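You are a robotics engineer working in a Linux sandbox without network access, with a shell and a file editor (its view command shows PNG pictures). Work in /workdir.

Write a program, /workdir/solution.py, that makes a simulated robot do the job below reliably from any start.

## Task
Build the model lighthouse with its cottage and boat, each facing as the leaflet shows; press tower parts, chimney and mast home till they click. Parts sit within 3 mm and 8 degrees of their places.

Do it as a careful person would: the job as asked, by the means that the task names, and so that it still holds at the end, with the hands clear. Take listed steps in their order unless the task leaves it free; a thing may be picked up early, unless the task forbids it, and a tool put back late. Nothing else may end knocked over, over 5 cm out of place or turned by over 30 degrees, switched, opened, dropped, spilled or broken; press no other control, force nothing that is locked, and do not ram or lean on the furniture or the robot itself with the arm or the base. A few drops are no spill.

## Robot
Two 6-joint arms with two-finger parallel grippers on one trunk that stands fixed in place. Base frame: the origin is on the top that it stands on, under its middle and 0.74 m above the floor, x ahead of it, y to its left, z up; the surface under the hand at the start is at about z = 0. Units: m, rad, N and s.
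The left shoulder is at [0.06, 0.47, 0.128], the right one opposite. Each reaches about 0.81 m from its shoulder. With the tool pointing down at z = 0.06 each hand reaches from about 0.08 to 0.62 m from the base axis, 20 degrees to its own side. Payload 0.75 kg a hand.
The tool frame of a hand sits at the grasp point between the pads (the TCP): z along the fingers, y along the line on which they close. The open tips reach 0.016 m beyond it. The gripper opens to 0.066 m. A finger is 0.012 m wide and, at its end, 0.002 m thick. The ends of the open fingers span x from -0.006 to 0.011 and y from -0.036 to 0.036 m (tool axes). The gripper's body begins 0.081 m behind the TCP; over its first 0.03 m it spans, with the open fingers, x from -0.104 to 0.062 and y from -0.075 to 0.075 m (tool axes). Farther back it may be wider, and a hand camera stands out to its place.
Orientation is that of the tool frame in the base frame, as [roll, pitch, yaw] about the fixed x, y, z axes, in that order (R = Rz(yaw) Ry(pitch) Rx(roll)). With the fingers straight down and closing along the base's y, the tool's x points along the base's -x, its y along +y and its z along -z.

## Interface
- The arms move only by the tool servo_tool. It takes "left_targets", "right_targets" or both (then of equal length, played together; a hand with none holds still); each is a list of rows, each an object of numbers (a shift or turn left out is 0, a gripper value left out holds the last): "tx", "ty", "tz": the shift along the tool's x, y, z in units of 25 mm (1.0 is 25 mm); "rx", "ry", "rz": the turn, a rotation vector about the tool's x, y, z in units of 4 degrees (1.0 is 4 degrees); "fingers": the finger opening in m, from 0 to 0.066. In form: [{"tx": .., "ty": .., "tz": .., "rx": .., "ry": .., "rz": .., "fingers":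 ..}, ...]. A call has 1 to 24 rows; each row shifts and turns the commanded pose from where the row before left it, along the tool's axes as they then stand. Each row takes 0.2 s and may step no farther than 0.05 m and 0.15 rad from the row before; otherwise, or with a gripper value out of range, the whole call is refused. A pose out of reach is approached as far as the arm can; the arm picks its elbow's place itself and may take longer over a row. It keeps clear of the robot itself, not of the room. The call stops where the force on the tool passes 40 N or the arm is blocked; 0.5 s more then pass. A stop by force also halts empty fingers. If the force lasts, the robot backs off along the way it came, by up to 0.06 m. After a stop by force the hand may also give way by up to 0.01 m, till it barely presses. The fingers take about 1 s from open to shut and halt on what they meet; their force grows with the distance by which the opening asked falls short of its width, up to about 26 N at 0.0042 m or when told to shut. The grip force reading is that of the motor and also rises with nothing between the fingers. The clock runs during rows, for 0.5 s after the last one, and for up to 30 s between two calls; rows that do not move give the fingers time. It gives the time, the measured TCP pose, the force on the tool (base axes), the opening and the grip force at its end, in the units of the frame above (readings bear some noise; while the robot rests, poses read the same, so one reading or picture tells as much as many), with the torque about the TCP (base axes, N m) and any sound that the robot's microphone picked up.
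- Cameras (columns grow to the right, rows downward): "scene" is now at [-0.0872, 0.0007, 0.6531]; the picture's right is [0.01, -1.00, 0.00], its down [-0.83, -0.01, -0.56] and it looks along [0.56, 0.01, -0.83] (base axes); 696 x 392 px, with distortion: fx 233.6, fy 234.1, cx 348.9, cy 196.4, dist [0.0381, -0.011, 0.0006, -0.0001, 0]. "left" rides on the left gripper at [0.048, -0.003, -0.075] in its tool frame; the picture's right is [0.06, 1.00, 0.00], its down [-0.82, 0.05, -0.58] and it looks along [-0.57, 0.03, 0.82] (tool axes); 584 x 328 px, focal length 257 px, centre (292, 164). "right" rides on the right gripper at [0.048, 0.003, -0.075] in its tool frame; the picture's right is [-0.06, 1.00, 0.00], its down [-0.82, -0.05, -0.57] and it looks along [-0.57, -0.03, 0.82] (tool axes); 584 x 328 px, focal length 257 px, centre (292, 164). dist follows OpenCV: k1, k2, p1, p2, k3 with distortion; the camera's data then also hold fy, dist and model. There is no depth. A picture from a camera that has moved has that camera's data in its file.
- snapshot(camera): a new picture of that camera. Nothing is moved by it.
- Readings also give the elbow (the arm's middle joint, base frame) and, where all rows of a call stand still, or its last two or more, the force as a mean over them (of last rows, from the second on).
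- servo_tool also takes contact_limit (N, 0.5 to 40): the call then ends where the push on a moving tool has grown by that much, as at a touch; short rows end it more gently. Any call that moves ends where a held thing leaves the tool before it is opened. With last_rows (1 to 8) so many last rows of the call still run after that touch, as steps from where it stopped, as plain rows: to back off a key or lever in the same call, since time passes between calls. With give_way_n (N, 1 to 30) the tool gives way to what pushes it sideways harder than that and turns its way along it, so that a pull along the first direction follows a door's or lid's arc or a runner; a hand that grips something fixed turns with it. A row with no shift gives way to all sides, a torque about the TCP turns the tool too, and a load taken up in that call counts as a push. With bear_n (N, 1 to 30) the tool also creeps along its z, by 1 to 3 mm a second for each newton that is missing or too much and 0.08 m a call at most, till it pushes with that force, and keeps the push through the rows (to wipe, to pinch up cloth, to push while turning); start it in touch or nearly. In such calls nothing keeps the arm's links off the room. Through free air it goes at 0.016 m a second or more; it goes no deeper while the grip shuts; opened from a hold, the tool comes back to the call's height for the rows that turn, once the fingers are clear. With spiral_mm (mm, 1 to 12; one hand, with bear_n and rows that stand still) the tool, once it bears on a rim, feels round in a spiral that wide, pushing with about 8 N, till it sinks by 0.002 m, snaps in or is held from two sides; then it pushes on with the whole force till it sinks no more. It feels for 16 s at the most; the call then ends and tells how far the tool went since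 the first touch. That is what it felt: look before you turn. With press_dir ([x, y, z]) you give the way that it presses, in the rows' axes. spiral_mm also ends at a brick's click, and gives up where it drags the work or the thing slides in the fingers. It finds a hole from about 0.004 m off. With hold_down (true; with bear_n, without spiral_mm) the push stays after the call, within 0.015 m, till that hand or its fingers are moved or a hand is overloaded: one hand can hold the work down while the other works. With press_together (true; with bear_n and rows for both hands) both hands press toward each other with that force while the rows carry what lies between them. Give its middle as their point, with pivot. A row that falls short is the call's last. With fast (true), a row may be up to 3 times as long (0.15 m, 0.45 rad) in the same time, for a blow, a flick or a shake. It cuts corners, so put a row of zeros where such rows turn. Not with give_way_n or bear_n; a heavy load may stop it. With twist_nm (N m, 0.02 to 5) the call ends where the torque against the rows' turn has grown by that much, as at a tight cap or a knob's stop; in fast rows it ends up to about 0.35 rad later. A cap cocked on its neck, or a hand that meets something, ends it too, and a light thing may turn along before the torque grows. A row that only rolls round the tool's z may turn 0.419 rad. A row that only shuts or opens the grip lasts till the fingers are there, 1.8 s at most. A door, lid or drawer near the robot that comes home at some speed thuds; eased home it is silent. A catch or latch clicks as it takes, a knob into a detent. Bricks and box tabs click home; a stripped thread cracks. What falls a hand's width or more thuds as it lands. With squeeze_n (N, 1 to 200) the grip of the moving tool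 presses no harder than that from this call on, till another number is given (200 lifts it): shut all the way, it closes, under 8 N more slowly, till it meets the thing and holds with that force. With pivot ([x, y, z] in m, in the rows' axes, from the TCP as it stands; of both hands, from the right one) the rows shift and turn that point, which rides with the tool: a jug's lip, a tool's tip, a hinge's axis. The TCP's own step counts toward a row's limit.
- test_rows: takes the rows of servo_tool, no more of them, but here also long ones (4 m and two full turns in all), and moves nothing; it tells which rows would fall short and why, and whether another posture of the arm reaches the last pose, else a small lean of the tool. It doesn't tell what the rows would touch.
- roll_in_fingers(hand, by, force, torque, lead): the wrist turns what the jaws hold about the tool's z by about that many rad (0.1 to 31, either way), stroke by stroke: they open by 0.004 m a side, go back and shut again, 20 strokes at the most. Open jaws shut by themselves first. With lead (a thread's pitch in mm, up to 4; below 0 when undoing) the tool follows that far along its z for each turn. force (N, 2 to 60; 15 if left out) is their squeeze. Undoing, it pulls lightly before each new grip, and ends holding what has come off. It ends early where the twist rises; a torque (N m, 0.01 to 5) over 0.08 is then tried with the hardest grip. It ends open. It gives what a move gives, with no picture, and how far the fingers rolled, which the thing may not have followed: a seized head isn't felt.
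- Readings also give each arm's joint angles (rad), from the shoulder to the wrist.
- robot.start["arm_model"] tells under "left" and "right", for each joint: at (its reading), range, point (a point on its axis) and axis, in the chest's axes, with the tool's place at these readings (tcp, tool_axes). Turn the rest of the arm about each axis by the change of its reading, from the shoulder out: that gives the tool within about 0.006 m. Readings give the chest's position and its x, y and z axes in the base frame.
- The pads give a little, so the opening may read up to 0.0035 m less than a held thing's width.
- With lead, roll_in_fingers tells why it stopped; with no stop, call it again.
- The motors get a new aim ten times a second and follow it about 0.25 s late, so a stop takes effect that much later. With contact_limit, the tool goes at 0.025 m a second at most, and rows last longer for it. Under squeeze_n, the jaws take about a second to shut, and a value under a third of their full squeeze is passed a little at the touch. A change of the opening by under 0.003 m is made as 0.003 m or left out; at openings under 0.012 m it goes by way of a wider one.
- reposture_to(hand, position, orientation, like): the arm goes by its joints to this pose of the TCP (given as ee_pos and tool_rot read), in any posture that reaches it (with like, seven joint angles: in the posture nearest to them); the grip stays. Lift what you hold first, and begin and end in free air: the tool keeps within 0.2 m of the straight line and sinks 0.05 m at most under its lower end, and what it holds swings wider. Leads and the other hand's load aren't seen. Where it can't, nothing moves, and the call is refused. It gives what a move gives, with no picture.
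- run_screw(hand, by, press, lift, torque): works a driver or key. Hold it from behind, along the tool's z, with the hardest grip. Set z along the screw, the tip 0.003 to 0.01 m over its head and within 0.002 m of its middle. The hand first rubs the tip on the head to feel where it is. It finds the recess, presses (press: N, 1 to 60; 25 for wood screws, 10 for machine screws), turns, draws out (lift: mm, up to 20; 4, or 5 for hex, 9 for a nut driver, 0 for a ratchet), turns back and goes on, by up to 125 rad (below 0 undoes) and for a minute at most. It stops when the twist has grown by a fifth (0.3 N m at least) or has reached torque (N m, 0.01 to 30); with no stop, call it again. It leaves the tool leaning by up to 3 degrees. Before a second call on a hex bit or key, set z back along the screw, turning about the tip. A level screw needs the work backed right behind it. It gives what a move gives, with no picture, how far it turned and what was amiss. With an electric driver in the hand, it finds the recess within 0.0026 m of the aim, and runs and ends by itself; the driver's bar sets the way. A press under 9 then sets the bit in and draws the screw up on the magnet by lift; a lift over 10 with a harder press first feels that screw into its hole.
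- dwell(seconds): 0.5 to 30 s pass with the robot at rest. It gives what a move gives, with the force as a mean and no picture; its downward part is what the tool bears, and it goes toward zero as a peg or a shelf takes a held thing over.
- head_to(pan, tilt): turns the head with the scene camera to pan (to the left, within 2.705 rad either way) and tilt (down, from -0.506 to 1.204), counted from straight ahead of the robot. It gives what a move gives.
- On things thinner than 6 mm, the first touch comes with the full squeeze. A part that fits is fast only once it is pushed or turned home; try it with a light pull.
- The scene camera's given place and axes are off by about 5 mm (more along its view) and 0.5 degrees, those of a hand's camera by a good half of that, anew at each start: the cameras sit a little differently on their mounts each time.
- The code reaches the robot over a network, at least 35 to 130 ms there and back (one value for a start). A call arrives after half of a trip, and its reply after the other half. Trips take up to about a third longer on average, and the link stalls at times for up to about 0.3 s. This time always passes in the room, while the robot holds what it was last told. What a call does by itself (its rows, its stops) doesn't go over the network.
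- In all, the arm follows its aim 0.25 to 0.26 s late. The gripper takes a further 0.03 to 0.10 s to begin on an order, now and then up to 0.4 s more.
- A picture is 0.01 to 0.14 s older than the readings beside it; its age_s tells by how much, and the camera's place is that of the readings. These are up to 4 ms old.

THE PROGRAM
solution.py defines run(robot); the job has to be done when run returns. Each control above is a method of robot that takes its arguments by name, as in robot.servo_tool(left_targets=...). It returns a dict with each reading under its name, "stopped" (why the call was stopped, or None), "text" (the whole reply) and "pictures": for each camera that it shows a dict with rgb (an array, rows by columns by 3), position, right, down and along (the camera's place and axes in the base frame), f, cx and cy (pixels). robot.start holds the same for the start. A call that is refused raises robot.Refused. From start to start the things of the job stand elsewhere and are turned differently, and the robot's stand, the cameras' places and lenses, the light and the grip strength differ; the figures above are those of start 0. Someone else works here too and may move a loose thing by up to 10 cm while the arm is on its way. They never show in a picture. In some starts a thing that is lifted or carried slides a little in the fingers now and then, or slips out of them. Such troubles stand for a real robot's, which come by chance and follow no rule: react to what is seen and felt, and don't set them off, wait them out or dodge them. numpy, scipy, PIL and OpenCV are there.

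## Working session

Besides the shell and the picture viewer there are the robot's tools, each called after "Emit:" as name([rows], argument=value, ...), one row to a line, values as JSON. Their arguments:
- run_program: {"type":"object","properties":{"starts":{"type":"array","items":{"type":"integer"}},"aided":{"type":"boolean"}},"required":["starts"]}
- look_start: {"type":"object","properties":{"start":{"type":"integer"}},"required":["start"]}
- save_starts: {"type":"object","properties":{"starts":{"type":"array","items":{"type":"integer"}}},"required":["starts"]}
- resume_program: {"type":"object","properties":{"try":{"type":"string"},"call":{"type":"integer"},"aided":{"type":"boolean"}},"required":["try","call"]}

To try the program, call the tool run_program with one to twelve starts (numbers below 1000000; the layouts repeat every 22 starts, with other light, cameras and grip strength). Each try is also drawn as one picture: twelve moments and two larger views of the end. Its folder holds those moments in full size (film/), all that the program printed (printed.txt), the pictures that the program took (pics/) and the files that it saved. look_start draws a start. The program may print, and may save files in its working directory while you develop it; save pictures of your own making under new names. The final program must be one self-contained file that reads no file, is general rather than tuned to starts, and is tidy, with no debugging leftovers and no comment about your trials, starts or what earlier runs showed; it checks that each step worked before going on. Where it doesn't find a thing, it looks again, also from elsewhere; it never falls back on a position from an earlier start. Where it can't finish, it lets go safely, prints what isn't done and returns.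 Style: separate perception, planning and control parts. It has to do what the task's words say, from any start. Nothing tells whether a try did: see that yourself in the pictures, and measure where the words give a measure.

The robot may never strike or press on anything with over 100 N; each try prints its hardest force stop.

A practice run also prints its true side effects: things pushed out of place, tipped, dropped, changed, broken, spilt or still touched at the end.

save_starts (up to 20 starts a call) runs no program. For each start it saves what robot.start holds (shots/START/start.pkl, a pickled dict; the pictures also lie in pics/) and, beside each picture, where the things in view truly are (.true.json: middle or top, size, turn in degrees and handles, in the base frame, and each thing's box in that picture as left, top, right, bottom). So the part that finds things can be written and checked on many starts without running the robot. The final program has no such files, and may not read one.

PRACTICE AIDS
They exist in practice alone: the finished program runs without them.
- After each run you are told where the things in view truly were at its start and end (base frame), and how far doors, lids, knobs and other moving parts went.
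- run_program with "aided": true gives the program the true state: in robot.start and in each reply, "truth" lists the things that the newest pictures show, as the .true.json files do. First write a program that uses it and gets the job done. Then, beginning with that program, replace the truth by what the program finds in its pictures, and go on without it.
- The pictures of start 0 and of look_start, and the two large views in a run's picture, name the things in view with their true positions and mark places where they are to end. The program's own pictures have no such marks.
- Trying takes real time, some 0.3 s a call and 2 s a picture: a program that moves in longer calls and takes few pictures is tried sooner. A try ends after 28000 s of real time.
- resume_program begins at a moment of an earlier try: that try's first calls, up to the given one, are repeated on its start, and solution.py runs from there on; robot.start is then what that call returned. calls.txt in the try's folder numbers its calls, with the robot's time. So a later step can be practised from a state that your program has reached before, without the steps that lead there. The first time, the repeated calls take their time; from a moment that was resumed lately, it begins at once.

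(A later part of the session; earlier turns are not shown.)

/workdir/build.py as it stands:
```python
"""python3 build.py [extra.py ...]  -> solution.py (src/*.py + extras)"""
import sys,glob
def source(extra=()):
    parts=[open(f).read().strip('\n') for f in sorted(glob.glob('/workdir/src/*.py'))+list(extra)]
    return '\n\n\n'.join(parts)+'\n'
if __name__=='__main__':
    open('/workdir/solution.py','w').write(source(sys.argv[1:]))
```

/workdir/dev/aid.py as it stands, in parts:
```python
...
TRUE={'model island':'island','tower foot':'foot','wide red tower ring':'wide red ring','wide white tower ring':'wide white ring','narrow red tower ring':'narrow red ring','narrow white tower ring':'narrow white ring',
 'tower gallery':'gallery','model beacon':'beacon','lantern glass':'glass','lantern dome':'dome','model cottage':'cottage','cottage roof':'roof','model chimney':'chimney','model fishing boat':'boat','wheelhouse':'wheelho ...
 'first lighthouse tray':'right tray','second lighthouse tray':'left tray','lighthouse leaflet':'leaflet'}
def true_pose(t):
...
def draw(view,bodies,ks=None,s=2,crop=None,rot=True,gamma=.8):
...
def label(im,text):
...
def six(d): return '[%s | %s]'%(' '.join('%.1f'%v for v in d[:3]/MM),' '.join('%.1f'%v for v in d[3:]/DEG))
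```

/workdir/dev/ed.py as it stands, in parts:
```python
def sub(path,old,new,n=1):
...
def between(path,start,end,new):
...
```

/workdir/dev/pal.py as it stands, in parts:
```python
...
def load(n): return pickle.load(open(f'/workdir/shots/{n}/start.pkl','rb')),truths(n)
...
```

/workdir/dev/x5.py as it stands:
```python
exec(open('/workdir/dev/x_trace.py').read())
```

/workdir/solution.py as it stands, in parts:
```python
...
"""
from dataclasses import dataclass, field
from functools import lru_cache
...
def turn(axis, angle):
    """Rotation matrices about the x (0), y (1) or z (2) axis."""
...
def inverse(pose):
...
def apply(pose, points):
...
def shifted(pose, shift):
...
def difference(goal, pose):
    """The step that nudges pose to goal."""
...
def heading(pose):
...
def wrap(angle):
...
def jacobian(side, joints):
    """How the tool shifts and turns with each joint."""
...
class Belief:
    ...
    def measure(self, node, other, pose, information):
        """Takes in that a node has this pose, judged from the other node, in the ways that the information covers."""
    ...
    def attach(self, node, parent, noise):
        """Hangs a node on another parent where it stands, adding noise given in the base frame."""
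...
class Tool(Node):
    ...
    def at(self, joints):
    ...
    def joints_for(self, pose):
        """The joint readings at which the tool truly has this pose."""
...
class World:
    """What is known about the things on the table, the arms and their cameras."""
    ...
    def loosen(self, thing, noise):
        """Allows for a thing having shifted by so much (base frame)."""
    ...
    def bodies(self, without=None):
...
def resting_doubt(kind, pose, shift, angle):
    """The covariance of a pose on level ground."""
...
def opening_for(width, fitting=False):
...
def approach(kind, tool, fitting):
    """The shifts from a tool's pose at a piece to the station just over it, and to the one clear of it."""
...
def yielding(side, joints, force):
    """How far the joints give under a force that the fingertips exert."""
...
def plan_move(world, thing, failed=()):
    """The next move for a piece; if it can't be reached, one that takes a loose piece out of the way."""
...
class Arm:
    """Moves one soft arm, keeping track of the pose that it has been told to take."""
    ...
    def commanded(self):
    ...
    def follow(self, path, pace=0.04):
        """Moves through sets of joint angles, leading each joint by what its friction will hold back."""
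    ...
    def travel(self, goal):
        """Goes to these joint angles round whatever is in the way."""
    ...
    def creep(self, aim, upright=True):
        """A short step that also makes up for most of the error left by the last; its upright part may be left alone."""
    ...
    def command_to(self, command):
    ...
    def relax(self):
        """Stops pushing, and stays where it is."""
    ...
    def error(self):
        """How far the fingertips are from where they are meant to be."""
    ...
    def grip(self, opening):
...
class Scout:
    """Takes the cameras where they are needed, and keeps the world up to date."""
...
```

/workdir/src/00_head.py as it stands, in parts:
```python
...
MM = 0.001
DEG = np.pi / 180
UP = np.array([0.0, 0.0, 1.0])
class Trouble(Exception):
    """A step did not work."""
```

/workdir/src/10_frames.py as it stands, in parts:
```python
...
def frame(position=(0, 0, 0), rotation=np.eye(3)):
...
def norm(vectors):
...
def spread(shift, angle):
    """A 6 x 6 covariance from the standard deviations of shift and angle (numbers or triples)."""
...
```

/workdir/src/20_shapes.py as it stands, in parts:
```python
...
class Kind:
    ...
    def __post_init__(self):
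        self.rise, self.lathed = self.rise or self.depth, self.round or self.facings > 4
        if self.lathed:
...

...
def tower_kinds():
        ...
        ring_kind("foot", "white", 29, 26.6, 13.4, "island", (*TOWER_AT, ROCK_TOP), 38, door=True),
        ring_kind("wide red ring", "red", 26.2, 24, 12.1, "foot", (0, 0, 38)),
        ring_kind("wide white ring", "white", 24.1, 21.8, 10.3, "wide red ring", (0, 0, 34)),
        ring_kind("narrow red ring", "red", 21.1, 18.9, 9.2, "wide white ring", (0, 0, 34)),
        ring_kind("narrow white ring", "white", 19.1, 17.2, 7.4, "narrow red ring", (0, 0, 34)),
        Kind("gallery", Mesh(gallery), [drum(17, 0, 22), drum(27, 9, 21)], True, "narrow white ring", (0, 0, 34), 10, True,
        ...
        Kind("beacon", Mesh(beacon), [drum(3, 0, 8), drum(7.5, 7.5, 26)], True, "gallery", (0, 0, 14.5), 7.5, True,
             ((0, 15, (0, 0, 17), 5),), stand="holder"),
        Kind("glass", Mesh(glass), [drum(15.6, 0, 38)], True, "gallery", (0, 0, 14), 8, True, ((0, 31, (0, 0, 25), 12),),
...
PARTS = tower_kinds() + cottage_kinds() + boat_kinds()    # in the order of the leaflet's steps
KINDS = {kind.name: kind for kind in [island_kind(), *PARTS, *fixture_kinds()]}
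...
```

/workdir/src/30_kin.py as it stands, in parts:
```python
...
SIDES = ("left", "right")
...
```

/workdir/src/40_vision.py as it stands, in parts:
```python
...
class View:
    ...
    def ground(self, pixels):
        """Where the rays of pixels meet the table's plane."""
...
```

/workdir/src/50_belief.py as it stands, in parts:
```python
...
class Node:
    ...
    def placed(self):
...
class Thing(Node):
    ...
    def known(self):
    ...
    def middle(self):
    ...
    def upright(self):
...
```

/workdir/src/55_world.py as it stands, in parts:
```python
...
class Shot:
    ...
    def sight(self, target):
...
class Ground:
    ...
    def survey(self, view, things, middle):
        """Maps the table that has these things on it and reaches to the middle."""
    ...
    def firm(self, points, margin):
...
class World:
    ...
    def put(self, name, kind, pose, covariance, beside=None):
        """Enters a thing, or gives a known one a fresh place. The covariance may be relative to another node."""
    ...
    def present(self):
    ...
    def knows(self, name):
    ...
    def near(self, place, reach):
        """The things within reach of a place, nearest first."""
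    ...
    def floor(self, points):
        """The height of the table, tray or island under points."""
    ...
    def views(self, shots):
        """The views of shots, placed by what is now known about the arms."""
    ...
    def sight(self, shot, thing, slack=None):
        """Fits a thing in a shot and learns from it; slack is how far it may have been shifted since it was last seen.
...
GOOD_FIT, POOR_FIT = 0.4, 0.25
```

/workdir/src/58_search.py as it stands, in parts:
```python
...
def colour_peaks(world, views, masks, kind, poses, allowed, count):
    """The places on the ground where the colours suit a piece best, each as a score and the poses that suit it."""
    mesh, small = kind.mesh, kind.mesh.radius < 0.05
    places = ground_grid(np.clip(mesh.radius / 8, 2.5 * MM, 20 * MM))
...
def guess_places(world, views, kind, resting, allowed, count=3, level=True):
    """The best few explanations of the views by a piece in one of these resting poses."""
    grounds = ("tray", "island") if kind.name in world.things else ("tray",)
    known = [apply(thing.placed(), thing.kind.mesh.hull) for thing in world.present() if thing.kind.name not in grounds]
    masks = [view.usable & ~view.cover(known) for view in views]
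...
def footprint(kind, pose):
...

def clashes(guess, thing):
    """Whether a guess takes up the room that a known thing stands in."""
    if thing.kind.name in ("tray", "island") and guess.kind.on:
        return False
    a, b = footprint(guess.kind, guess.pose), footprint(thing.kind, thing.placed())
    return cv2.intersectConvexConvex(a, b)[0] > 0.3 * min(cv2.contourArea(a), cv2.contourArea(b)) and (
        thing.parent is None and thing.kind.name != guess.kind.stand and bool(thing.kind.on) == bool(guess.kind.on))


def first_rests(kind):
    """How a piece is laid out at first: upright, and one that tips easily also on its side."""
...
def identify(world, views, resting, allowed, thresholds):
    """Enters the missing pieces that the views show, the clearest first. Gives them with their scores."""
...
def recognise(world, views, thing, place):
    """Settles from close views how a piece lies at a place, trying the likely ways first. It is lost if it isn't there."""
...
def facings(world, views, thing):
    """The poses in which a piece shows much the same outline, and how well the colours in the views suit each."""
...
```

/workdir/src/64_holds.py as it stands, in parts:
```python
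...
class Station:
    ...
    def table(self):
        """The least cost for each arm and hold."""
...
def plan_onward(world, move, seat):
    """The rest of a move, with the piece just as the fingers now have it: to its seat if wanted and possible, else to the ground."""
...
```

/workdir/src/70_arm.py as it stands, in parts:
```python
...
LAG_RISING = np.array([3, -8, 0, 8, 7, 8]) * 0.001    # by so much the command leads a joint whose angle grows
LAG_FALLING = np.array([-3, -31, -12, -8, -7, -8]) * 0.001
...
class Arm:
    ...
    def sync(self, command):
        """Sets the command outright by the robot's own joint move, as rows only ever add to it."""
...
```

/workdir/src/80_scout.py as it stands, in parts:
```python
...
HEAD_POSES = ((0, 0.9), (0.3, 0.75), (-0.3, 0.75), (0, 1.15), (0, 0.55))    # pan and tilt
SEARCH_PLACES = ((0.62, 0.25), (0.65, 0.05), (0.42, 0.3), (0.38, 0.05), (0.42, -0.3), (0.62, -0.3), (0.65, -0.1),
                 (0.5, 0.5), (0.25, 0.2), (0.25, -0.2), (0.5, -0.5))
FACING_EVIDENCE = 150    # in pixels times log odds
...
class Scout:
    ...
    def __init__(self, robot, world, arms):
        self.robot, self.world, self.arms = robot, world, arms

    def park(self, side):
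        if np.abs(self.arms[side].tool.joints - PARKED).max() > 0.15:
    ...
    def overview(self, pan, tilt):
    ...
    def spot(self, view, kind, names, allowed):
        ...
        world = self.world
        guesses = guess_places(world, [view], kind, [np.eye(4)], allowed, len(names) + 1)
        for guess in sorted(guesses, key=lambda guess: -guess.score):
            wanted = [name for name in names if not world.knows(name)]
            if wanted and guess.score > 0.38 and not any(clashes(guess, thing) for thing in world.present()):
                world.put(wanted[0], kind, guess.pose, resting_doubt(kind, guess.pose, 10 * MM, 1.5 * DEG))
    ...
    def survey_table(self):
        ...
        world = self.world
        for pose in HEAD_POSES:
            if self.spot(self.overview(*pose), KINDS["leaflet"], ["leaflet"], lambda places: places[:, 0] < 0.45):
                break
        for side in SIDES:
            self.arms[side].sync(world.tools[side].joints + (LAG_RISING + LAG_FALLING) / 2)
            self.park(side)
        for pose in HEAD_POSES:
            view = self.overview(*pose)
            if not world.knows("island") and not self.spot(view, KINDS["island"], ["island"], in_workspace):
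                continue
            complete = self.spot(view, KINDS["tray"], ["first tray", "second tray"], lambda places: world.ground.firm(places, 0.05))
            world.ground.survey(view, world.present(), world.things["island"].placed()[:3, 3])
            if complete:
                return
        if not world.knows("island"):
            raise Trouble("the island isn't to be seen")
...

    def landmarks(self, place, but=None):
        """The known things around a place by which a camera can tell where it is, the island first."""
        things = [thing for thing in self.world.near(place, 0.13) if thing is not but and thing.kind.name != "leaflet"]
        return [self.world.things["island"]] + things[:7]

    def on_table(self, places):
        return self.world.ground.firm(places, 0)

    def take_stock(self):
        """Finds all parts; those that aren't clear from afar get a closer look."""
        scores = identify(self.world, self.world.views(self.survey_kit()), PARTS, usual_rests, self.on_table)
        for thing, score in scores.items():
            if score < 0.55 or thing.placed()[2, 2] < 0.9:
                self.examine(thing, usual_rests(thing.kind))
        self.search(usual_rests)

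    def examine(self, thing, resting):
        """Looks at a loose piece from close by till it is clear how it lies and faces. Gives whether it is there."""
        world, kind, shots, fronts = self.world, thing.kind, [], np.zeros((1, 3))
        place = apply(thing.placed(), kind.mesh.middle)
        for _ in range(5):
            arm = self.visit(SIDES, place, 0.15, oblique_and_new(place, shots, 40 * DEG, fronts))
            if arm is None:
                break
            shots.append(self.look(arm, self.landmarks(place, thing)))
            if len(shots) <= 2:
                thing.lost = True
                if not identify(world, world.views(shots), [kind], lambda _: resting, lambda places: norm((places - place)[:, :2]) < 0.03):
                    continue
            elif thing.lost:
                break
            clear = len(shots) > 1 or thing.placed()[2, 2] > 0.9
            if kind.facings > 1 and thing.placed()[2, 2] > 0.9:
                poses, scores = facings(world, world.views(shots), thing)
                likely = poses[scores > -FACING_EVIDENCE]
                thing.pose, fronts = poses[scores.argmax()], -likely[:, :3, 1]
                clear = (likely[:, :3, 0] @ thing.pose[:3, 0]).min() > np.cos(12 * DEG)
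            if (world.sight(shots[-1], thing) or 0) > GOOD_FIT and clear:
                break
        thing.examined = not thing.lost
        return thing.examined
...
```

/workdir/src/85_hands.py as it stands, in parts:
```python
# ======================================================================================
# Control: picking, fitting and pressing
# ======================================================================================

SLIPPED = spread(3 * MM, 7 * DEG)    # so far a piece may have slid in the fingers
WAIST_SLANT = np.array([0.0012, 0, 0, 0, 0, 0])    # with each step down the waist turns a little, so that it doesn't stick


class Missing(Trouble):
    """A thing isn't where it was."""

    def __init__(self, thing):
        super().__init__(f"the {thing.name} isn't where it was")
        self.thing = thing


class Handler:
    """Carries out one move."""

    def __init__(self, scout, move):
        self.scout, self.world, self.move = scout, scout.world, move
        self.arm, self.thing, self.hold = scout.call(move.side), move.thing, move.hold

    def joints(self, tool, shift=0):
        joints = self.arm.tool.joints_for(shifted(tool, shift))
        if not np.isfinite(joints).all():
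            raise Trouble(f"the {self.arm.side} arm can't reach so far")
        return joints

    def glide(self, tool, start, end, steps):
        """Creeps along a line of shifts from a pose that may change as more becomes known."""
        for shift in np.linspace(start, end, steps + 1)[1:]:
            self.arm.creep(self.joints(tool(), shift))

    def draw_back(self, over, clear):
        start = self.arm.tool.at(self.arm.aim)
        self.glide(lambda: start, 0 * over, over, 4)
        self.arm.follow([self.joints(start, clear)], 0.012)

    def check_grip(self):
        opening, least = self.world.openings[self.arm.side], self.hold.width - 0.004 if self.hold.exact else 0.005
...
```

```bash
cd /workdir && cat > /tmp/e3.py <<'EOF'
from ed import *
sub('20','((0, 15, (0, 0, 17), 5),), stand','((0, 15, (0, 0, 17.5), 4),), stand')
sub('20','''self.rise, self.lathed = self.rise or self.depth, self.round or self.facings > 4''','''self.rise, self.lathed, self.large = self.rise or self.depth, self.round or self.facings > 4, self.mesh.radius > 0.1''')
between('58','def clashes(','def first_rests','''def clashes(guess, thing):
    """Whether a guess takes up the ground that a known thing of its own sort stands on."""
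    if thing.parent is not None or not (thing.kind.large if guess.kind.large else thing.kind.on):
        return False
    a, b = footprint(guess.kind, guess.pose), footprint(thing.kind, thing.placed())
    return cv2.intersectConvexConvex(a, b)[0] > 0.3 * min(cv2.contourArea(a), cv2.contourArea(b))


''')
sub('58','mesh, small = kind.mesh, kind.mesh.radius < 0.05','mesh, small = kind.mesh, not kind.large')
sub('58','''    grounds = ("tray", "island") if kind.name in world.things else ("tray",)
''','''    grounds = ("tray", "island") if kind.on and kind.name in world.things else ("tray",)
''')
sub('80','''        self.robot, self.world, self.arms = robot, world, arms
''','''        self.robot, self.world, self.arms = robot, world, arms
        self.blanks = {kind: [] for kind in PARTS}    # places where a close look didn't find a part
''')
sub('80','''        guesses = guess_places(world, [view], kind, [np.eye(4)], allowed, len(names) + 1)
        for guess in sorted(guesses, key=lambda guess: -guess.score):
            wanted = [name for name in names if not world.knows(name)]
''','''        for guess in [] if all(map(world.knows, names)) else guess_places(world, [view], kind, [np.eye(4)], allowed, len(names) + 1):
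            wanted = [name for name in names if not world.knows(name)]
''')
sub('80','''        for pose in HEAD_POSES:
            if self.spot(self.overview(*pose), KINDS["leaflet"], ["leaflet"], lambda places: places[:, 0] < 0.45):
                break
        for side in SIDES:
            self.arms[side].sync(world.tools[side].joints + (LAG_RISING + LAG_FALLING) / 2)
            self.park(side)
        for pose in HEAD_POSES:
            view = self.overview(*pose)
            if not world.knows("island") and not self.spot(view, KINDS["island"], ["island"], in_workspace):
                continue
            complete = self.spot(view, KINDS["tray"], ["first tray", "second tray"], lambda places: world.ground.firm(places, 0.05))
            world.ground.survey(view, world.present(), world.things["island"].placed()[:3, 3])
            if complete:
                return
''','''        for pose in HEAD_POSES:
            if world.knows("leaflet") or self.spot(self.overview(*pose), KINDS["leaflet"], ["leaflet"], lambda places: places[:, 0] < 0.45):
                break
        for side in SIDES:
            self.park(side)
        for pose in HEAD_POSES:
            view = self.overview(*pose)
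            if self.spot(view, KINDS["island"], ["island"], in_workspace):
                complete = self.spot(view, KINDS["tray"], ["first tray", "second tray"], lambda places: world.ground.firm(places, 0.05))
                world.ground.survey(view, world.present(), world.things["island"].middle())
                if complete:
                    return
''')
between('80','    def landmarks(',None,'''    def landmarks(self, place, but=None):
        """The known things around a place by which a camera can tell where it is, the island first."""
        things = [thing for thing in self.world.near(place, 0.13) if thing is not but and thing.kind.name != "leaflet"]
        return [self.world.things["island"]] + things[:7]

    def audit(self, shot):
        """Marks the loose things that a shot should show, but doesn't, as lost. Gives those that matter."""
        gone = [thing for thing in shot.absent if thing.parent is None]
        for thing in gone:
            thing.lost = True
        return [thing for thing in gone if thing.kind.on or thing.kind.large]

    def possible(self, kind, places):
        """Whether a part is worth looking for at these places."""
        blanks = np.reshape(self.blanks[kind], (-1, 1, 3))
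        return self.world.ground.firm(places, 0) & (norm((places - blanks)[..., :2]) > 0.02).all(0)

    def take_stock(self):
        """Finds all parts; those that aren't clear from afar get a closer look."""
        world = self.world
        for thing, score in identify(world, world.views(self.survey_kit()), first_rests, self.possible, (0.55, 0.4)).items():
            if score < 0.55:
                self.examine(thing)
        self.search(first_rests)
        for thing in world.present():
            if thing.kind.stand and thing.upright():
                place = thing.placed()[:3, 3] * (1, 1, 0)
                world.put(thing.kind.stand, KINDS[thing.kind.stand], frame(place + UP * world.floor(place[None])), spread(MM, DEG), thing)

    def examine(self, thing):
        """Looks at a loose piece from close by till it is clear how it lies and faces, or that it isn't there."""
        world, kind, shots, fronts, place = self.world, thing.kind, [], np.zeros((1, 3)), thing.middle()
        for _ in range(5):
            arm = self.visit(SIDES, place, 0.15, oblique_and_new(place, shots, 40 * DEG, fronts))
            if arm is None:
                break
            shots.append(self.look(arm, self.landmarks(place, thing)))
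            if len(shots) <= 2:
                score = recognise(world, world.views(shots), thing, place)
                if thing.lost or (len(shots) == 1 and (score < 0.6 or not thing.upright())):
                    continue
                for shot in shots[:-1]:
                    world.sight_again(shot, thing)
            elif thing.lost:
                break
            clear = True
            if kind.facings > 1 and thing.upright():
                poses, scores = facings(world, world.views(shots), thing)
                likely = poses[scores > -FACING_EVIDENCE]
                thing.pose, fronts = poses[scores.argmax()], -likely[:, :3, 1]
                clear = (likely[:, :3, 0] @ thing.pose[:3, 0]).min() > np.cos(12 * DEG)
            if (world.sight(shots[-1], thing) or 0) > GOOD_FIT and clear:
                break
        thing.examined = not thing.lost
        if thing.lost:
            self.blanks[kind].append(place)

    def search(self, resting):
        """Looks for the missing parts: around the places where they were last seen, and then all over the table."""
        world, shots, visited = self.world, [], []
        places = [np.array([x, y, 0]) for x, y in SEARCH_PLACES]
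        while places:
            missing = [kind for kind in PARTS if not world.knows(kind.name)]
            if not missing:
                return
            lasts = [world.things[kind.name].middle() * (1, 1, 0) for kind in missing if kind.name in world.things]
            fresh = [last for last in lasts if sum(norm(last - place) < 0.05 for place in visited) < 3]
            places.sort(key=lambda place: min((norm(place - last) for last in lasts), default=0))
            target = fresh[0] if fresh else places.pop(0)
            visited.append(target)
            arm = self.visit(SIDES, target, 0.26, oblique_and_new(target, shots[-2:], 25 * DEG))
            if arm is not None:
                shots.append(self.look(arm, self.landmarks(target)))
                self.audit(shots[-1])
                self.find_fixtures()
                thresholds = (0.5, 0.2) if len(shots) > 1 else (0.6,)
                for thing in identify(world, world.views(shots[-2:]), resting, self.possible, thresholds):
                    self.examine(thing)

    def find_fixtures(self):
        """Finds the island and the trays again if any of them has been moved."""
        moved = [thing for thing in self.world.things.values() if thing.lost and thing.kind.large]
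        if moved:
            self.survey_table()
        for thing in moved:
            target, shots = thing.middle(), []
            for _ in range(2 * thing.known()):
                arm = self.visit(SIDES, target, 0.3, oblique_and_new(target, shots))
                if arm is not None:
                    shots.append(self.look(arm, [thing] + self.landmarks(target)))
            if not thing.known():
                del self.world.things[thing.name]

    def find_missing(self):
        self.find_fixtures()
        self.blanks = {kind: [] for kind in PARTS}
        self.search(rests)
        for kind in PARTS:
            if not self.world.knows(kind.name):
                raise Trouble(f"the {kind.name} isn't to be found")
''')
EOF
PYTHONPATH=dev python3 /tmp/e3.py
```

```text
(no output)
```

```bash
cd /workdir && cat > /tmp/e4.py <<'EOF'
from ed import *
sub('80','''                for shot in shots[:-1]:
                    world.sight_again(shot, thing)
''','')
between('80','        world, shots, visited = self.world, [], []','            arm = self.visit(SIDES, target, 0.26','''        world, shots, lasts, visits = self.world, [], {}, Counter()
        places = [np.array([x, y, 0]) for x, y in SEARCH_PLACES]
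        while places:
            missing = [kind for kind in PARTS if not world.knows(kind.name)]
            if not missing:
                return
            for kind in missing:
                if kind.name in world.things and not self.blanks[kind]:
                    lasts.setdefault(kind, world.things[kind.name].middle() * (1, 1, 0))
            kind = min(missing, key=lambda kind: visits[kind] + 3 * (kind not in lasts))
            places.sort(key=lambda place: norm(place - lasts.get(kind, place)))
            target = lasts[kind] if kind in lasts and visits[kind] < 3 else places.pop(0)
            visits[kind] += 1
''')
sub('00','from dataclasses import','from collections import Counter\nfrom dataclasses import')
open('/workdir/src/85_hands.py','w').write('''# ======================================================================================
# Control: picking, fitting and pressing
# ======================================================================================

SLIPS = (spread(3 * MM, 7 * DEG), spread(7 * MM, 18 * DEG))    # so far a piece may have slid in the fingers
WAIST_SLANT = np.array([0.0012, 0, 0, 0, 0, 0])    # with each step down the waist turns a little, so that it doesn't stick
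EMPTY = 0.0015    # fingers that shut to this opening hold nothing


class Handler:
    """Carries out one move."""

    def __init__(self, scout, move):
        self.scout, self.world, self.move = scout, scout.world, move
        self.arm, self.thing = scout.arms[move.side], move.thing
        self.width = None    # the opening when the piece was gripped

    def holding(self):
        return self.thing.parent is self.arm.tool

    def opening(self):
        return self.world.openings[self.arm.side]

    def joints(self, tool, shift=0):
        joints = self.arm.tool.joints_for(shifted(tool, shift))
        if not np.isfinite(joints).all():
            raise Trouble(f"the {self.arm.side} arm can't reach so far")
        return joints

    def glide(self, tool, start, end, steps):
        """Creeps along a line of shifts from a pose that may change as more becomes known."""
        for shift in np.linspace(start, end, steps + 1)[1:]:
            self.arm.creep(self.joints(tool(), shift))

    def draw_back(self, fitting):
        start = self.arm.tool.at(self.arm.aim)
        over, clear = approach(self.thing.kind, start, fitting)
        self.glide(lambda: start, 0 * over, over, 4)
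        self.arm.follow([self.joints(start, clear)], 0.012)

    def watch(self, things, shifted_by):
        """Takes a look, making sure that the loose things around are still where they were."""
        shot = self.scout.look(self.arm, things, shifted_by)
        for thing in self.scout.audit(shot):
            raise Trouble(f"the {thing.name} isn't where it was")
        return shot

    def watch_resting(self):
        thing = self.thing
        self.watch(self.scout.landmarks(thing.middle(), thing) + [thing], {thing: resting_doubt(thing.kind, thing.placed(), 4 * MM, 8 * DEG)})

    def watch_held(self, others=(), shifted_by=()):
        """Looks at how the fingers have the piece, and at other things."""
        thing = self.thing
        if abs(self.opening() - self.width) > 2.5 * MM:
            raise Trouble(f"the fingers no longer hold the {thing.name} properly")
        self.world.loosen(thing, spread(0.15 * MM, 0.25 * DEG))
        shot = self.watch([thing, *others], {thing: SLIPS[0], **dict(shifted_by)})
        if shot.qualities.get(thing.name, 1) < GOOD_FIT and self.world.sight(shot, thing, SLIPS[1]) < POOR_FIT:
            raise Trouble(f"the {thing.name} doesn't show where the fingers should have it")

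    def pick(self):
        arm, thing, hold = self.scout.call(self.move.side), self.thing, self.move.hold
        thing.pose = self.move.source if thing.parent is None else inverse(thing.parent.placed()) @ self.move.source

        def grasp():
            return thing.placed() @ hold.tool

        over, clear = approach(thing.kind, grasp(), False)
        arm.grip(opening_for(hold.width))
        arm.travel(self.joints(grasp(), clear))
        for start, end, steps in ((clear, (clear + over) / 2, 2), ((clear + over) / 2, over, 3), (over, 3 * MM * UP, 4)):
            self.watch_resting()
            self.glide(grasp, start, end, steps)
        self.watch_resting()
        for _ in range(5):
            arm.creep(self.joints(grasp()))
            if norm(arm.error()) < 1.2 * MM:
                break
        if norm(arm.error()) > 4 * MM:
            raise Trouble(f"the fingers don't get down to the {thing.name}")
        arm.grip(0)
        self.width, thing.examined = self.opening(), False
        if not max(hold.width - 0.004 if hold.exact else 0.005, EMPTY) < self.width < hold.width + 0.003:
            raise Trouble(f"the fingers don't get hold of the {thing.name}")
        self.take_hold()
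        self.draw_back(thing.kind.rise > thing.kind.depth)
        self.watch_held()

    def take_hold(self):
        """Enters that the piece has been drawn between the pads and now rides with the tool."""
        world, thing, tool, hold = self.world, self.thing, self.arm.tool, self.move.hold
        centre, across, pose = tool.placed()[:3, 3], tool.placed()[:3, 1], thing.placed()
        noise = spread(0.5 * MM, (1.5 if hold.exact else 15) * DEG)
        noise[:3, :3] += np.outer(across, across) * (2 * MM) ** 2
        world.belief.attach(thing, tool, noise)
        if hold.exact:
            row = np.r_[across, np.cross(pose[:3, :3] @ hold.contact, across)]
            middle = shifted(pose, across * ((centre - apply(pose, hold.contact)) @ across))
            world.belief.measure(thing, tool, middle, np.outer(row, row) / (0.3 * MM) ** 2)

    def let_go(self, resting_on, fitting):
        """Opens the fingers and draws back, leaving the piece on something."""
        self.arm.relax()
        self.world.belief.attach(self.thing, resting_on, spread(0.5 * MM, 1 * DEG))
        self.arm.grip(opening_for(self.move.hold.width, fitting))
        self.draw_back(fitting)

    def back_off(self):
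        """Gets clear after trouble. A piece that is no longer between the fingers is lost."""
        arm = self.arm
        arm.relax()
        if self.holding():
            arm.grip(0)
            if self.opening() < EMPTY:
                self.world.belief.attach(self.thing, None, spread(MM, DEG))
                self.thing.lost = True
        else:
            arm.grip(max(opening_for(self.move.hold.width), self.opening()))
        self.draw_back(True)

    def lower(self, tool, height):
        """Lowers the tool from a height over a pose until what it holds stands on something."""
        while height > -0.008:
            height -= 2.5 * MM
            self.arm.creep(self.joints(tool(), UP * height), upright=False)
            if self.arm.error()[2] > 3.5 * MM:
                return

    def set_down(self):
        """Puts the piece on the table or a tray."""
        arm, thing, target, hold = self.arm, self.thing, self.move.target, self.move.hold

        def tool():
            pose = target @ (inverse(thing.pose) if hold.exact else hold.tool)
            lowest = apply(pose @ thing.pose, thing.kind.mesh.hull)[:, 2].min()
            return shifted(pose, UP * (self.world.floor(target[None, :3, 3])[0] - lowest))

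        over, clear = approach(thing.kind, tool(), False)
        arm.travel(self.joints(tool(), clear))
        self.scout.look(arm, [thing] + self.scout.landmarks(target[:3, 3], thing), {thing: SLIPS[0]})
        self.glide(tool, clear, over, 4)
        self.glide(tool, over, 5 * MM * UP, 3)
        self.lower(tool, 5 * MM)
        self.let_go(None, False)

    def surroundings(self):
        """The island, what the piece goes onto and the other fitted pieces around."""
        island, below, support = self.world.things["island"], [], self.world.things[self.thing.kind.on]
        while support is not island:
            below.append(support)
            support = support.parent
        return [island, *below[:3], *[other for other in self.world.near(self.thing.middle(), 0.1) if other.home][:3]]

    def watch_fit(self):
        island = self.world.things["island"]
        self.watch_held(self.surroundings(), {island: resting_doubt(island.kind, island.placed(), 3 * MM, 1.5 * DEG)})

    def fit(self):
        """Puts the piece onto its peg, presses it home and lets go."""
        arm, thing, world, kind = self.arm, self.thing, self.world, self.thing.kind
        seat = inverse(world.seat(kind)) @ self.move.target

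        def tool():
            return world.seat(kind) @ seat @ inverse(thing.pose)

        over, clear = approach(kind, tool(), True)
        arm.travel(self.joints(tool(), clear))
        self.watch_fit()
        self.glide(tool, clear, over, 4)
        lip, clicks = (kind.rise + 2.5) * MM, arm.clicks
        for _ in range(6):
            self.watch_fit()
            for step in (3, 2, 1, 0):
                arm.creep(self.joints(tool(), UP * (lip + 3 * MM * step)) - step * WAIST_SLANT)
                if step == 1:
                    self.watch_fit()
            for _ in range(8):
                if norm(arm.error()[:2]) < 0.7 * MM and abs(arm.error()[2]) < 1.5 * MM:
                    break
                arm.creep(self.joints(tool(), UP * lip))
            self.lower(tool, lip)
            if arm.clicks > clicks or (thing.placed() - world.seat(kind) @ seat)[2, 3] < 0.55 * kind.depth * MM:
                break
            arm.relax()
            self.glide(tool, UP * lip, over, 2)
        else:
            raise Trouble(f"the {thing.name} doesn't go onto its peg")
        if kind.clicks and not self.press(lambda: arm.clicks > clicks):
            raise Trouble(f"the {thing.name} doesn't click")
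        self.let_go(world.things[kind.on], True)
        self.confirm(world.seat(kind) @ seat)

    def press(self, done):
        """Pushes straight down, harder step by step, until done."""
        arm, side = self.arm, self.arm.side
        rest = arm.tool.joints
        sinking = np.linalg.solve(jacobian(side, rest), np.r_[-UP, 0, 0, 0])
        base = rest + np.where(sinking > 0, LAG_RISING, LAG_FALLING) + sinking * MM
        try:
            for force in range(6, 40, 3):
                if done() or arm.force() > 36:
                    break
                arm.command_to(base + yielding(side, rest, -force * UP))
        except Trouble:
            pass
        return done()

    def confirm(self, seat):
        """Looks whether the piece that has been let go sits in its seat."""
        world, thing, kind = self.world, self.thing, self.thing.kind
        support, island = world.things[kind.on], world.things["island"]
        seat = inverse(support.placed()) @ seat
        shot = self.scout.look(self.arm, self.surroundings() + [thing],
                               {thing: SLIPS[0], island: resting_doubt(island.kind, island.placed(), 3 * MM, 1.5 * DEG)})
        if thing in shot.absent or not sits(kind, thing.pose, seat):
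            raise Trouble(f"the {thing.name} doesn't sit in its place")
        play = (0.15 * DEG, 0.15 * DEG, 1.5 * DEG) if kind.clicks else (0.3 * DEG, 0.3 * DEG, 3 * DEG)
        world.belief.measure(thing, support, support.placed() @ seat, np.linalg.inv(spread(0.3 * MM, play)))
        thing.home = True


def sits(kind, pose, seat):
    """Whether a piece in this pose counts as being in its seat."""
    angles = difference(pose, seat)[3:]
    miss = apply(pose, kind.mesh.middle) - apply(seat, kind.mesh.middle)
    return norm(miss) < 2.8 * MM and norm(angles[:2]) < 6 * DEG and (kind.round or abs(angles[2]) < 7.5 * DEG)
''')
open('/workdir/src/90_job.py','w').write('''# ======================================================================================
# Control: the job
# ======================================================================================

MOST_STEPS = 14    # for one part


class Job:
    def __init__(self, robot):
        self.robot, self.world = robot, World(robot.start)
        self.arms = {side: Arm(robot, self.world, side) for side in SIDES}
        self.scout = Scout(robot, self.world, self.arms)
        self.handler, self.failed, self.steps = None, {kind: [] for kind in PARTS}, Counter()

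    def pending(self):
        return [kind for kind in PARTS if not (kind.name in self.world.things and self.world.things[kind.name].home)]

    def prepare(self):
        for arm in self.arms.values():
            arm.sync(arm.tool.joints + (LAG_RISING + LAG_FALLING) / 2)
        self.scout.survey_table()
        self.scout.take_stock()

    def build(self):
        while self.pending():
            self.step(self.pending()[0])

    def step(self, kind):
        """Takes a part one step toward its place, and gets clear if that goes wrong."""
        self.steps[kind] += 1
        if self.steps[kind] > MOST_STEPS:
            raise Trouble(f"the {kind.name} can't be got into its place")
        try:
            self.advance(kind)
        except (Trouble, self.robot.Refused) as trouble:
            print(f"{kind.name}: {trouble}")
            if self.handler is not None:
                self.failed[kind].append(self.handler.move)
                with suppress(Trouble, self.robot.Refused):
                    self.handler.back_off()

    def advance(self, kind):
        world, scout, handler = self.world, self.scout, self.handler
        if handler is not None and handler.holding():
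            scout.find_fixtures()
            handler.move = plan_onward(world, handler.move, False)
        else:
            self.handler = None
            scout.find_missing()
            thing = world.things[kind.name]
            if not thing.examined and (kind.facings > 1 or not thing.upright() or self.steps[kind] > 1):
                scout.examine(thing)
                scout.find_missing()
            handler = self.handler = Handler(scout, plan_move(world, thing, self.failed[kind]))
            handler.pick()
            if handler.move.final:
                handler.move = plan_onward(world, handler.move, True)
        handler.fit() if handler.move.final else handler.set_down()


def run(robot):
    job = Job(robot)
    job.prepare()
    job.build()
''')
sub('00','from dataclasses import','from contextlib import suppress\nfrom dataclasses import')
EOF
PYTHONPATH=dev python3 /tmp/e4.py
cat > dev/x_trace.py <<'EOF'
# tracing wrapper round the real program: log.txt (details), short prints, overlay pictures v###.jpg, checkpoints ck####.pkl
exec(open('/workdir/dev/aid.py').read())
import sys,pickle,time,traceback,os,io
LOG=open('log.txt','w',buffering=1)
def log(*a): print(*a,file=LOG)
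RESUME=globals().get('RESUME'); HOOK=globals().get('HOOK')
class Spy:
    def __init__(s,robot):
        s.robot,s.start,s.Refused,s.truth,s.n,s.log=robot,robot.start,robot.Refused,{},0,[]; s.see(robot.start)
    def see(s,r):
        for t in r.get('truth') or []:
            if t['name'] in TRUE: s.truth[TRUE[t['name']]]=dict(t,n=s.n)
    def __getattr__(s,name):
        def call(**kw):
            try: r=getattr(s.robot,name)(**kw)
            except s.Refused as e: log('REFUSED',s.n,name,e); s.log.append((name,kw,None)); raise
            s.n+=1; s.see(r); s.log.append((name,kw,{k:v for k,v in r.items() if k!='text'} if KEEP else None))
            if r.get('stopped') or r.get('heard'): log('  !!',s.n,(r.get('stopped') or '')[:150],r.get('heard',''))
            return r
        return call
KEEP=True; SPY=None
class Pk(pickle.Pickler):
    def persistent_id(s,o):
        if isinstance(o,Kind): return 'kind:'+o.name
        if isinstance(o,Spy): return 'robot:'
        if isinstance(o,type) and globals().get(o.__name__) is o and o.__name__ not in('Counter','Rotation'): return 'class:'+o.__name__
class Upk(pickle.Unpickler):
    def persistent_load(s,p):
        a,b=p.split(':'); return KINDS[b] if a=='kind' else SPY if a=='robot' else globals()[b]
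def checkpoint(job):
    with open('ck%04d.pkl'%SPY.n,'wb') as f: Pk(f).dump(job)
def short(n): return n if ' ' not in n else ''.join(x[0] for x in n.split())
def wrap_method(cls,name,before=None,after=None):
    f=getattr(cls,name)
    def g(self,*a,**k):
        if before: before(self,*a,**k)
        r=f(self,*a,**k)
        if after: after(self,r,*a,**k)
        return r
    setattr(cls,name,g)
def true_rel(w,name):
    """error of the estimate, judged from the island"""
    T=SPY.truth
    if name not in T or T[name]['n']!=SPY.n or 'island' not in T: return ''
    k=KINDS[name]; P=inverse(w.things['island'].placed())@w.things[name].placed(); Q=inverse(true_pose(T['island']))
    e=apply(P,k.mesh.middle)-apply(Q,T[name]['centre'])
    return ' err[%s]'%' '.join('%.1f'%v for v in true_pose(T['island'])[:3,:3]@e/MM)+(' yaw %.0f'%np.degrees(wrap(heading(P)-heading(Q)-T[name]['yaw']*DEG)))*(not k.round)+' tilt %d/%.0f'%(T[name]['tilt'],np.degrees(np.arccos(np.clip(P[2,2],-1,1))))
FOCUS=[None]
def after_look(s,shot,arm,things,shifted=()):
    w=s.world; f=FOCUS[0]
    log('  look',SPY.n,arm.side[0],' '.join('%s %.2f%s'%(short(k)[:5],v,'!'*(w.things[k] in shot.absent)) for k,v in shot.qualities.items()),true_rel(w,f.name) if f is not None and not f.lost else '')
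    B=w.bodies(); cv2.imwrite('v%04d.jpg'%SPY.n,label(draw(shot.view,B,[i for i,t in enumerate(w.present()) if t.name in shot.qualities],s=1.5),'%d %s'%(SPY.n,f.name if f else '')),[1,88])
wrap_method(Scout,'look',after=after_look)
def state(arm,tag):
    r=arm.reply; s=arm.side; f=FOCUS[0]; w=arm.world; x=''
    if f is not None and f.parent is arm.tool and w.knows(f.kind.on):
        S=w.seat(f.kind); P=f.placed()
        if P[2,2]<0: P=P@frame(2*f.kind.mesh.middle,turn(1,np.pi))
        d=(P-S)[:3,3]/MM
        if norm(d)<60: x=' rel[%.1f %.1f %.1f] tilt %.1f'%(*d,np.degrees(np.arccos(min(1,P[:3,2]@S[:3,2]))))
    log('   ',SPY.n,tag,'e[%.1f %.1f %.1f]'%tuple(arm.error()/MM),'lag',' '.join('%d'%v for v in (arm.commanded()-arm.tool.joints)*1e3),'F %.0f %.0f %.0f'%tuple(r[s+'_contact_force']),'op %.1f'%(r[s+'_opening']/MM),x)
wrap_method(Arm,'creep',after=lambda a,r,*x,**k:state(a,'creep' if k.get('upright',True) else 'lower'))
wrap_method(Arm,'command_to',after=lambda a,r,*x:state(a,'cmd') if sys._getframe(2).f_code.co_name!='creep' else 0)
wrap_method(Arm,'grip',after=lambda a,r,*x:state(a,'grip'))
wrap_method(Arm,'travel',after=lambda a,r,*x:state(a,'travel'))
def begin(tag):
    def f(h,*a):
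        FOCUS[0]=h.thing; m=h.move; T=(m.source if tag=='pick' else m.target)@m.hold.tool
        log('==',SPY.n,tag,h.thing.name,m.side,'exact' if m.hold.exact else 'pinch','w%.0f'%(m.hold.width/MM),'lean %.0f'%np.degrees(np.arctan2(-T[2,0],-T[2,2])),'at',T[:3,3].round(3),'q',h.arm.tool.joints_for(T).round(2))
    return f
for nm in('pick','fit','set_down'): wrap_method(Handler,nm,before=begin(nm))
wrap_method(Handler,'back_off',before=lambda h:log('==',SPY.n,'back off'))
wrap_method(Handler,'press',after=lambda h,r,*a:log('  pressed',r))
_sits=sits
def sits(kind,pose,seat):
    r=_sits(kind,pose,seat); log('  sits',kind.name,r,six(np.r_[apply(pose,kind.mesh.middle)-apply(seat,kind.mesh.middle),difference(pose,seat)[3:]])); return r
def ex(s,t,*a): FOCUS[0]=t; log('==',SPY.n,'examine',t.name,t.middle().round(3))
wrap_method(Scout,'examine',before=ex,after=lambda s,r,t,*a:log('  examined',t.examined,true_rel(s.world,t.name) if t.examined else ''))
def se(s,*a):
    m=[k.name for k in PARTS if not s.world.knows(k.name)]
    if m: log('==',SPY.n,'search',m)
wrap_method(Scout,'search',before=se)
wrap_method(Scout,'survey_table',before=lambda s:log('==',SPY.n,'survey_table'))
wrap_method(Job,'step',before=lambda j,k:checkpoint(j))
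_identify=identify
def identify(*a):
    r=_identify(*a); log('  identified',' '.join('%s %.2f'%(short(t.name),v) for t,v in r.items())); return r
_recognise=recognise
def recognise(w,v,t,p):
    r=_recognise(w,v,t,p); log('  recognised %.2f'%r,not t.lost); return r
_facings=facings
def facings(*a):
    P,sc=_facings(*a); far=np.abs(wrap((np.arange(len(sc))-sc.argmax())*2*np.pi/len(sc)))>.22; log('  facings best',sc.argmax(),'margin %.0f'%-sc[far].max()); return P,sc
_init=Trouble.__init__
def init(self,*a): _init(self,*a); log('TROUBLE',SPY.n,str(self)[:200])
Trouble.__init__=init
if RESUME:
    def _resume(job,robot):
        job.__dict__.update(Upk(open('/workdir/runs/%s/ck%04d.pkl'%RESUME,'rb')).load().__dict__); SPY.n=RESUME[1]; job.prepare=lambda:job.__dict__.pop('prepare')
    Job.__init__=_resume
if HOOK: HOOK()
_run=run
def run(robot):
    global SPY
    SPY=Spy(robot); t=time.time()
    try: _run(SPY)
    except Exception: log(traceback.format_exc()); print(traceback.format_exc()[-300:])
    finally:
        print('calls',SPY.n,'real %.0f'%(time.time()-t))
        if KEEP: pickle.dump((SPY.start,SPY.log),open('log.pkl','wb'))
EOF
python3 build.py dev/x5.py && python3 -c "import ast;ast.parse(open('solution.py').read())" && python3 -m pyflakes solution.py 2>/dev/null | head; time python3 dev/t16.py 1 2>&1 | tail -20 | cut -c1-250
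```

```text
1 cott L25 | roof L25 | chim LR45 10s | boat L25 | whee L30 | mast L25
real	0m11.376s
user	0m12.445s
sys	0m0.210s
```

```bash
cd /workdir && PYTHONPATH=dev python3 - <<'EOF'
from ed import *
sub('85','self.world.sight(shot, thing, SLIPS[1]) < POOR_FIT','(self.world.sight(shot, thing, SLIPS[1]) or 0) < POOR_FIT')
EOF
cat > dev/sm.py <<'EOF'
"""one line per move. usage: sm.py runglob [-q: only moves with trouble]"""
import sys,glob,re
quiet='-q' in sys.argv
for d in [d for a in sys.argv[1:] if a[0]!='-' for d in sorted(glob.glob('/workdir/runs/'+a+'*'))]:
    L=open(d+'/log.txt').read().split('\n'); print('#',d.split('/')[-1]); rows=[]; cur=None; low=False
    def ab(s):
        for a,b in(('wide red ring','wrr'),('wide white ring','wwr'),('narrow red ring','nrr'),('narrow white ring','nwr')): s=s.replace(a,b)
        return s
    for l in map(ab,L):
        t=l.split()
        if not t: continue
        if t[0]=='==':
            if t[2] in('fit','set_down') and cur and cur['k']=='pick': cur['s']+=' > %s%s'%('' if t[2]=='fit' else 'DOWN ',t[8]); cur['k']=t[2]; continue
            cur=dict(k=t[2],s='%s '%t[1]+(' '.join([t[3],t[4][0].upper()+t[8]]+[t[5]]*(t[5]!='exact')) if t[2]=='pick' else ' '.join(t[2:4] if t[2]=='examine' else t[2:9])),x='',tries=0,press=0,q=1,bad=False); rows.append(cur)
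        elif cur is None: continue
        elif t[0]=='TROUBLE': cur['x']+=' [T%s %s]'%(t[1],' '.join(t[2:])[:70]); cur['bad']=True
        elif t[0]=='REFUSED': cur['x']+=' [REF %s]'%' '.join(t[1:])[:70]; cur['bad']=True
        elif t[0]=='!!':
            if 'stopped' not in l: cur['x']+=' '+''.join(t[2:])[:20]
        elif t[0]=='sits': cur['x']+=' '+' '.join(t[3:]); cur['bad']|=t[2]!='True'
        elif t[0]=='examined': cur['x']+=' '+' '.join(t[1:]); cur['bad']|=t[1]!='True'
        elif t[0]=='recognised': cur['x']+=' '+t[1]
        elif t[0]=='facings': cur['x']+=' m'+t[-1]
        elif t[0]=='look':
            for n,q in re.findall(r'([a-z]+) (\d\.\d\d!?)',l.split('err')[0]):
                if float(q.rstrip('!'))<.4: cur['x']+=' %s@%s:%s'%(n,t[1],q[1:])
        elif t[0]=='Traceback': cur['x']+=' EXC '+[x for x in L if x.strip()][-1][:100]; cur['bad']=True
        if len(t)>1 and t[0].isdigit():
            if t[1]=='lower' and not low: cur['tries']+=1
            if t[1]=='cmd' and cur['k']=='fit': cur['press']+=1
            low=t[1]=='lower'
    for r in rows:
        if not quiet or r['bad'] or r['tries']>2: print(' ',r['s'],('x%d p%d'%(r['tries'],r['press']-r['tries']))*(r['k']=='fit'),r['x'][:400])
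EOF
python3 build.py dev/x5.py
```

```text
(no output)
```

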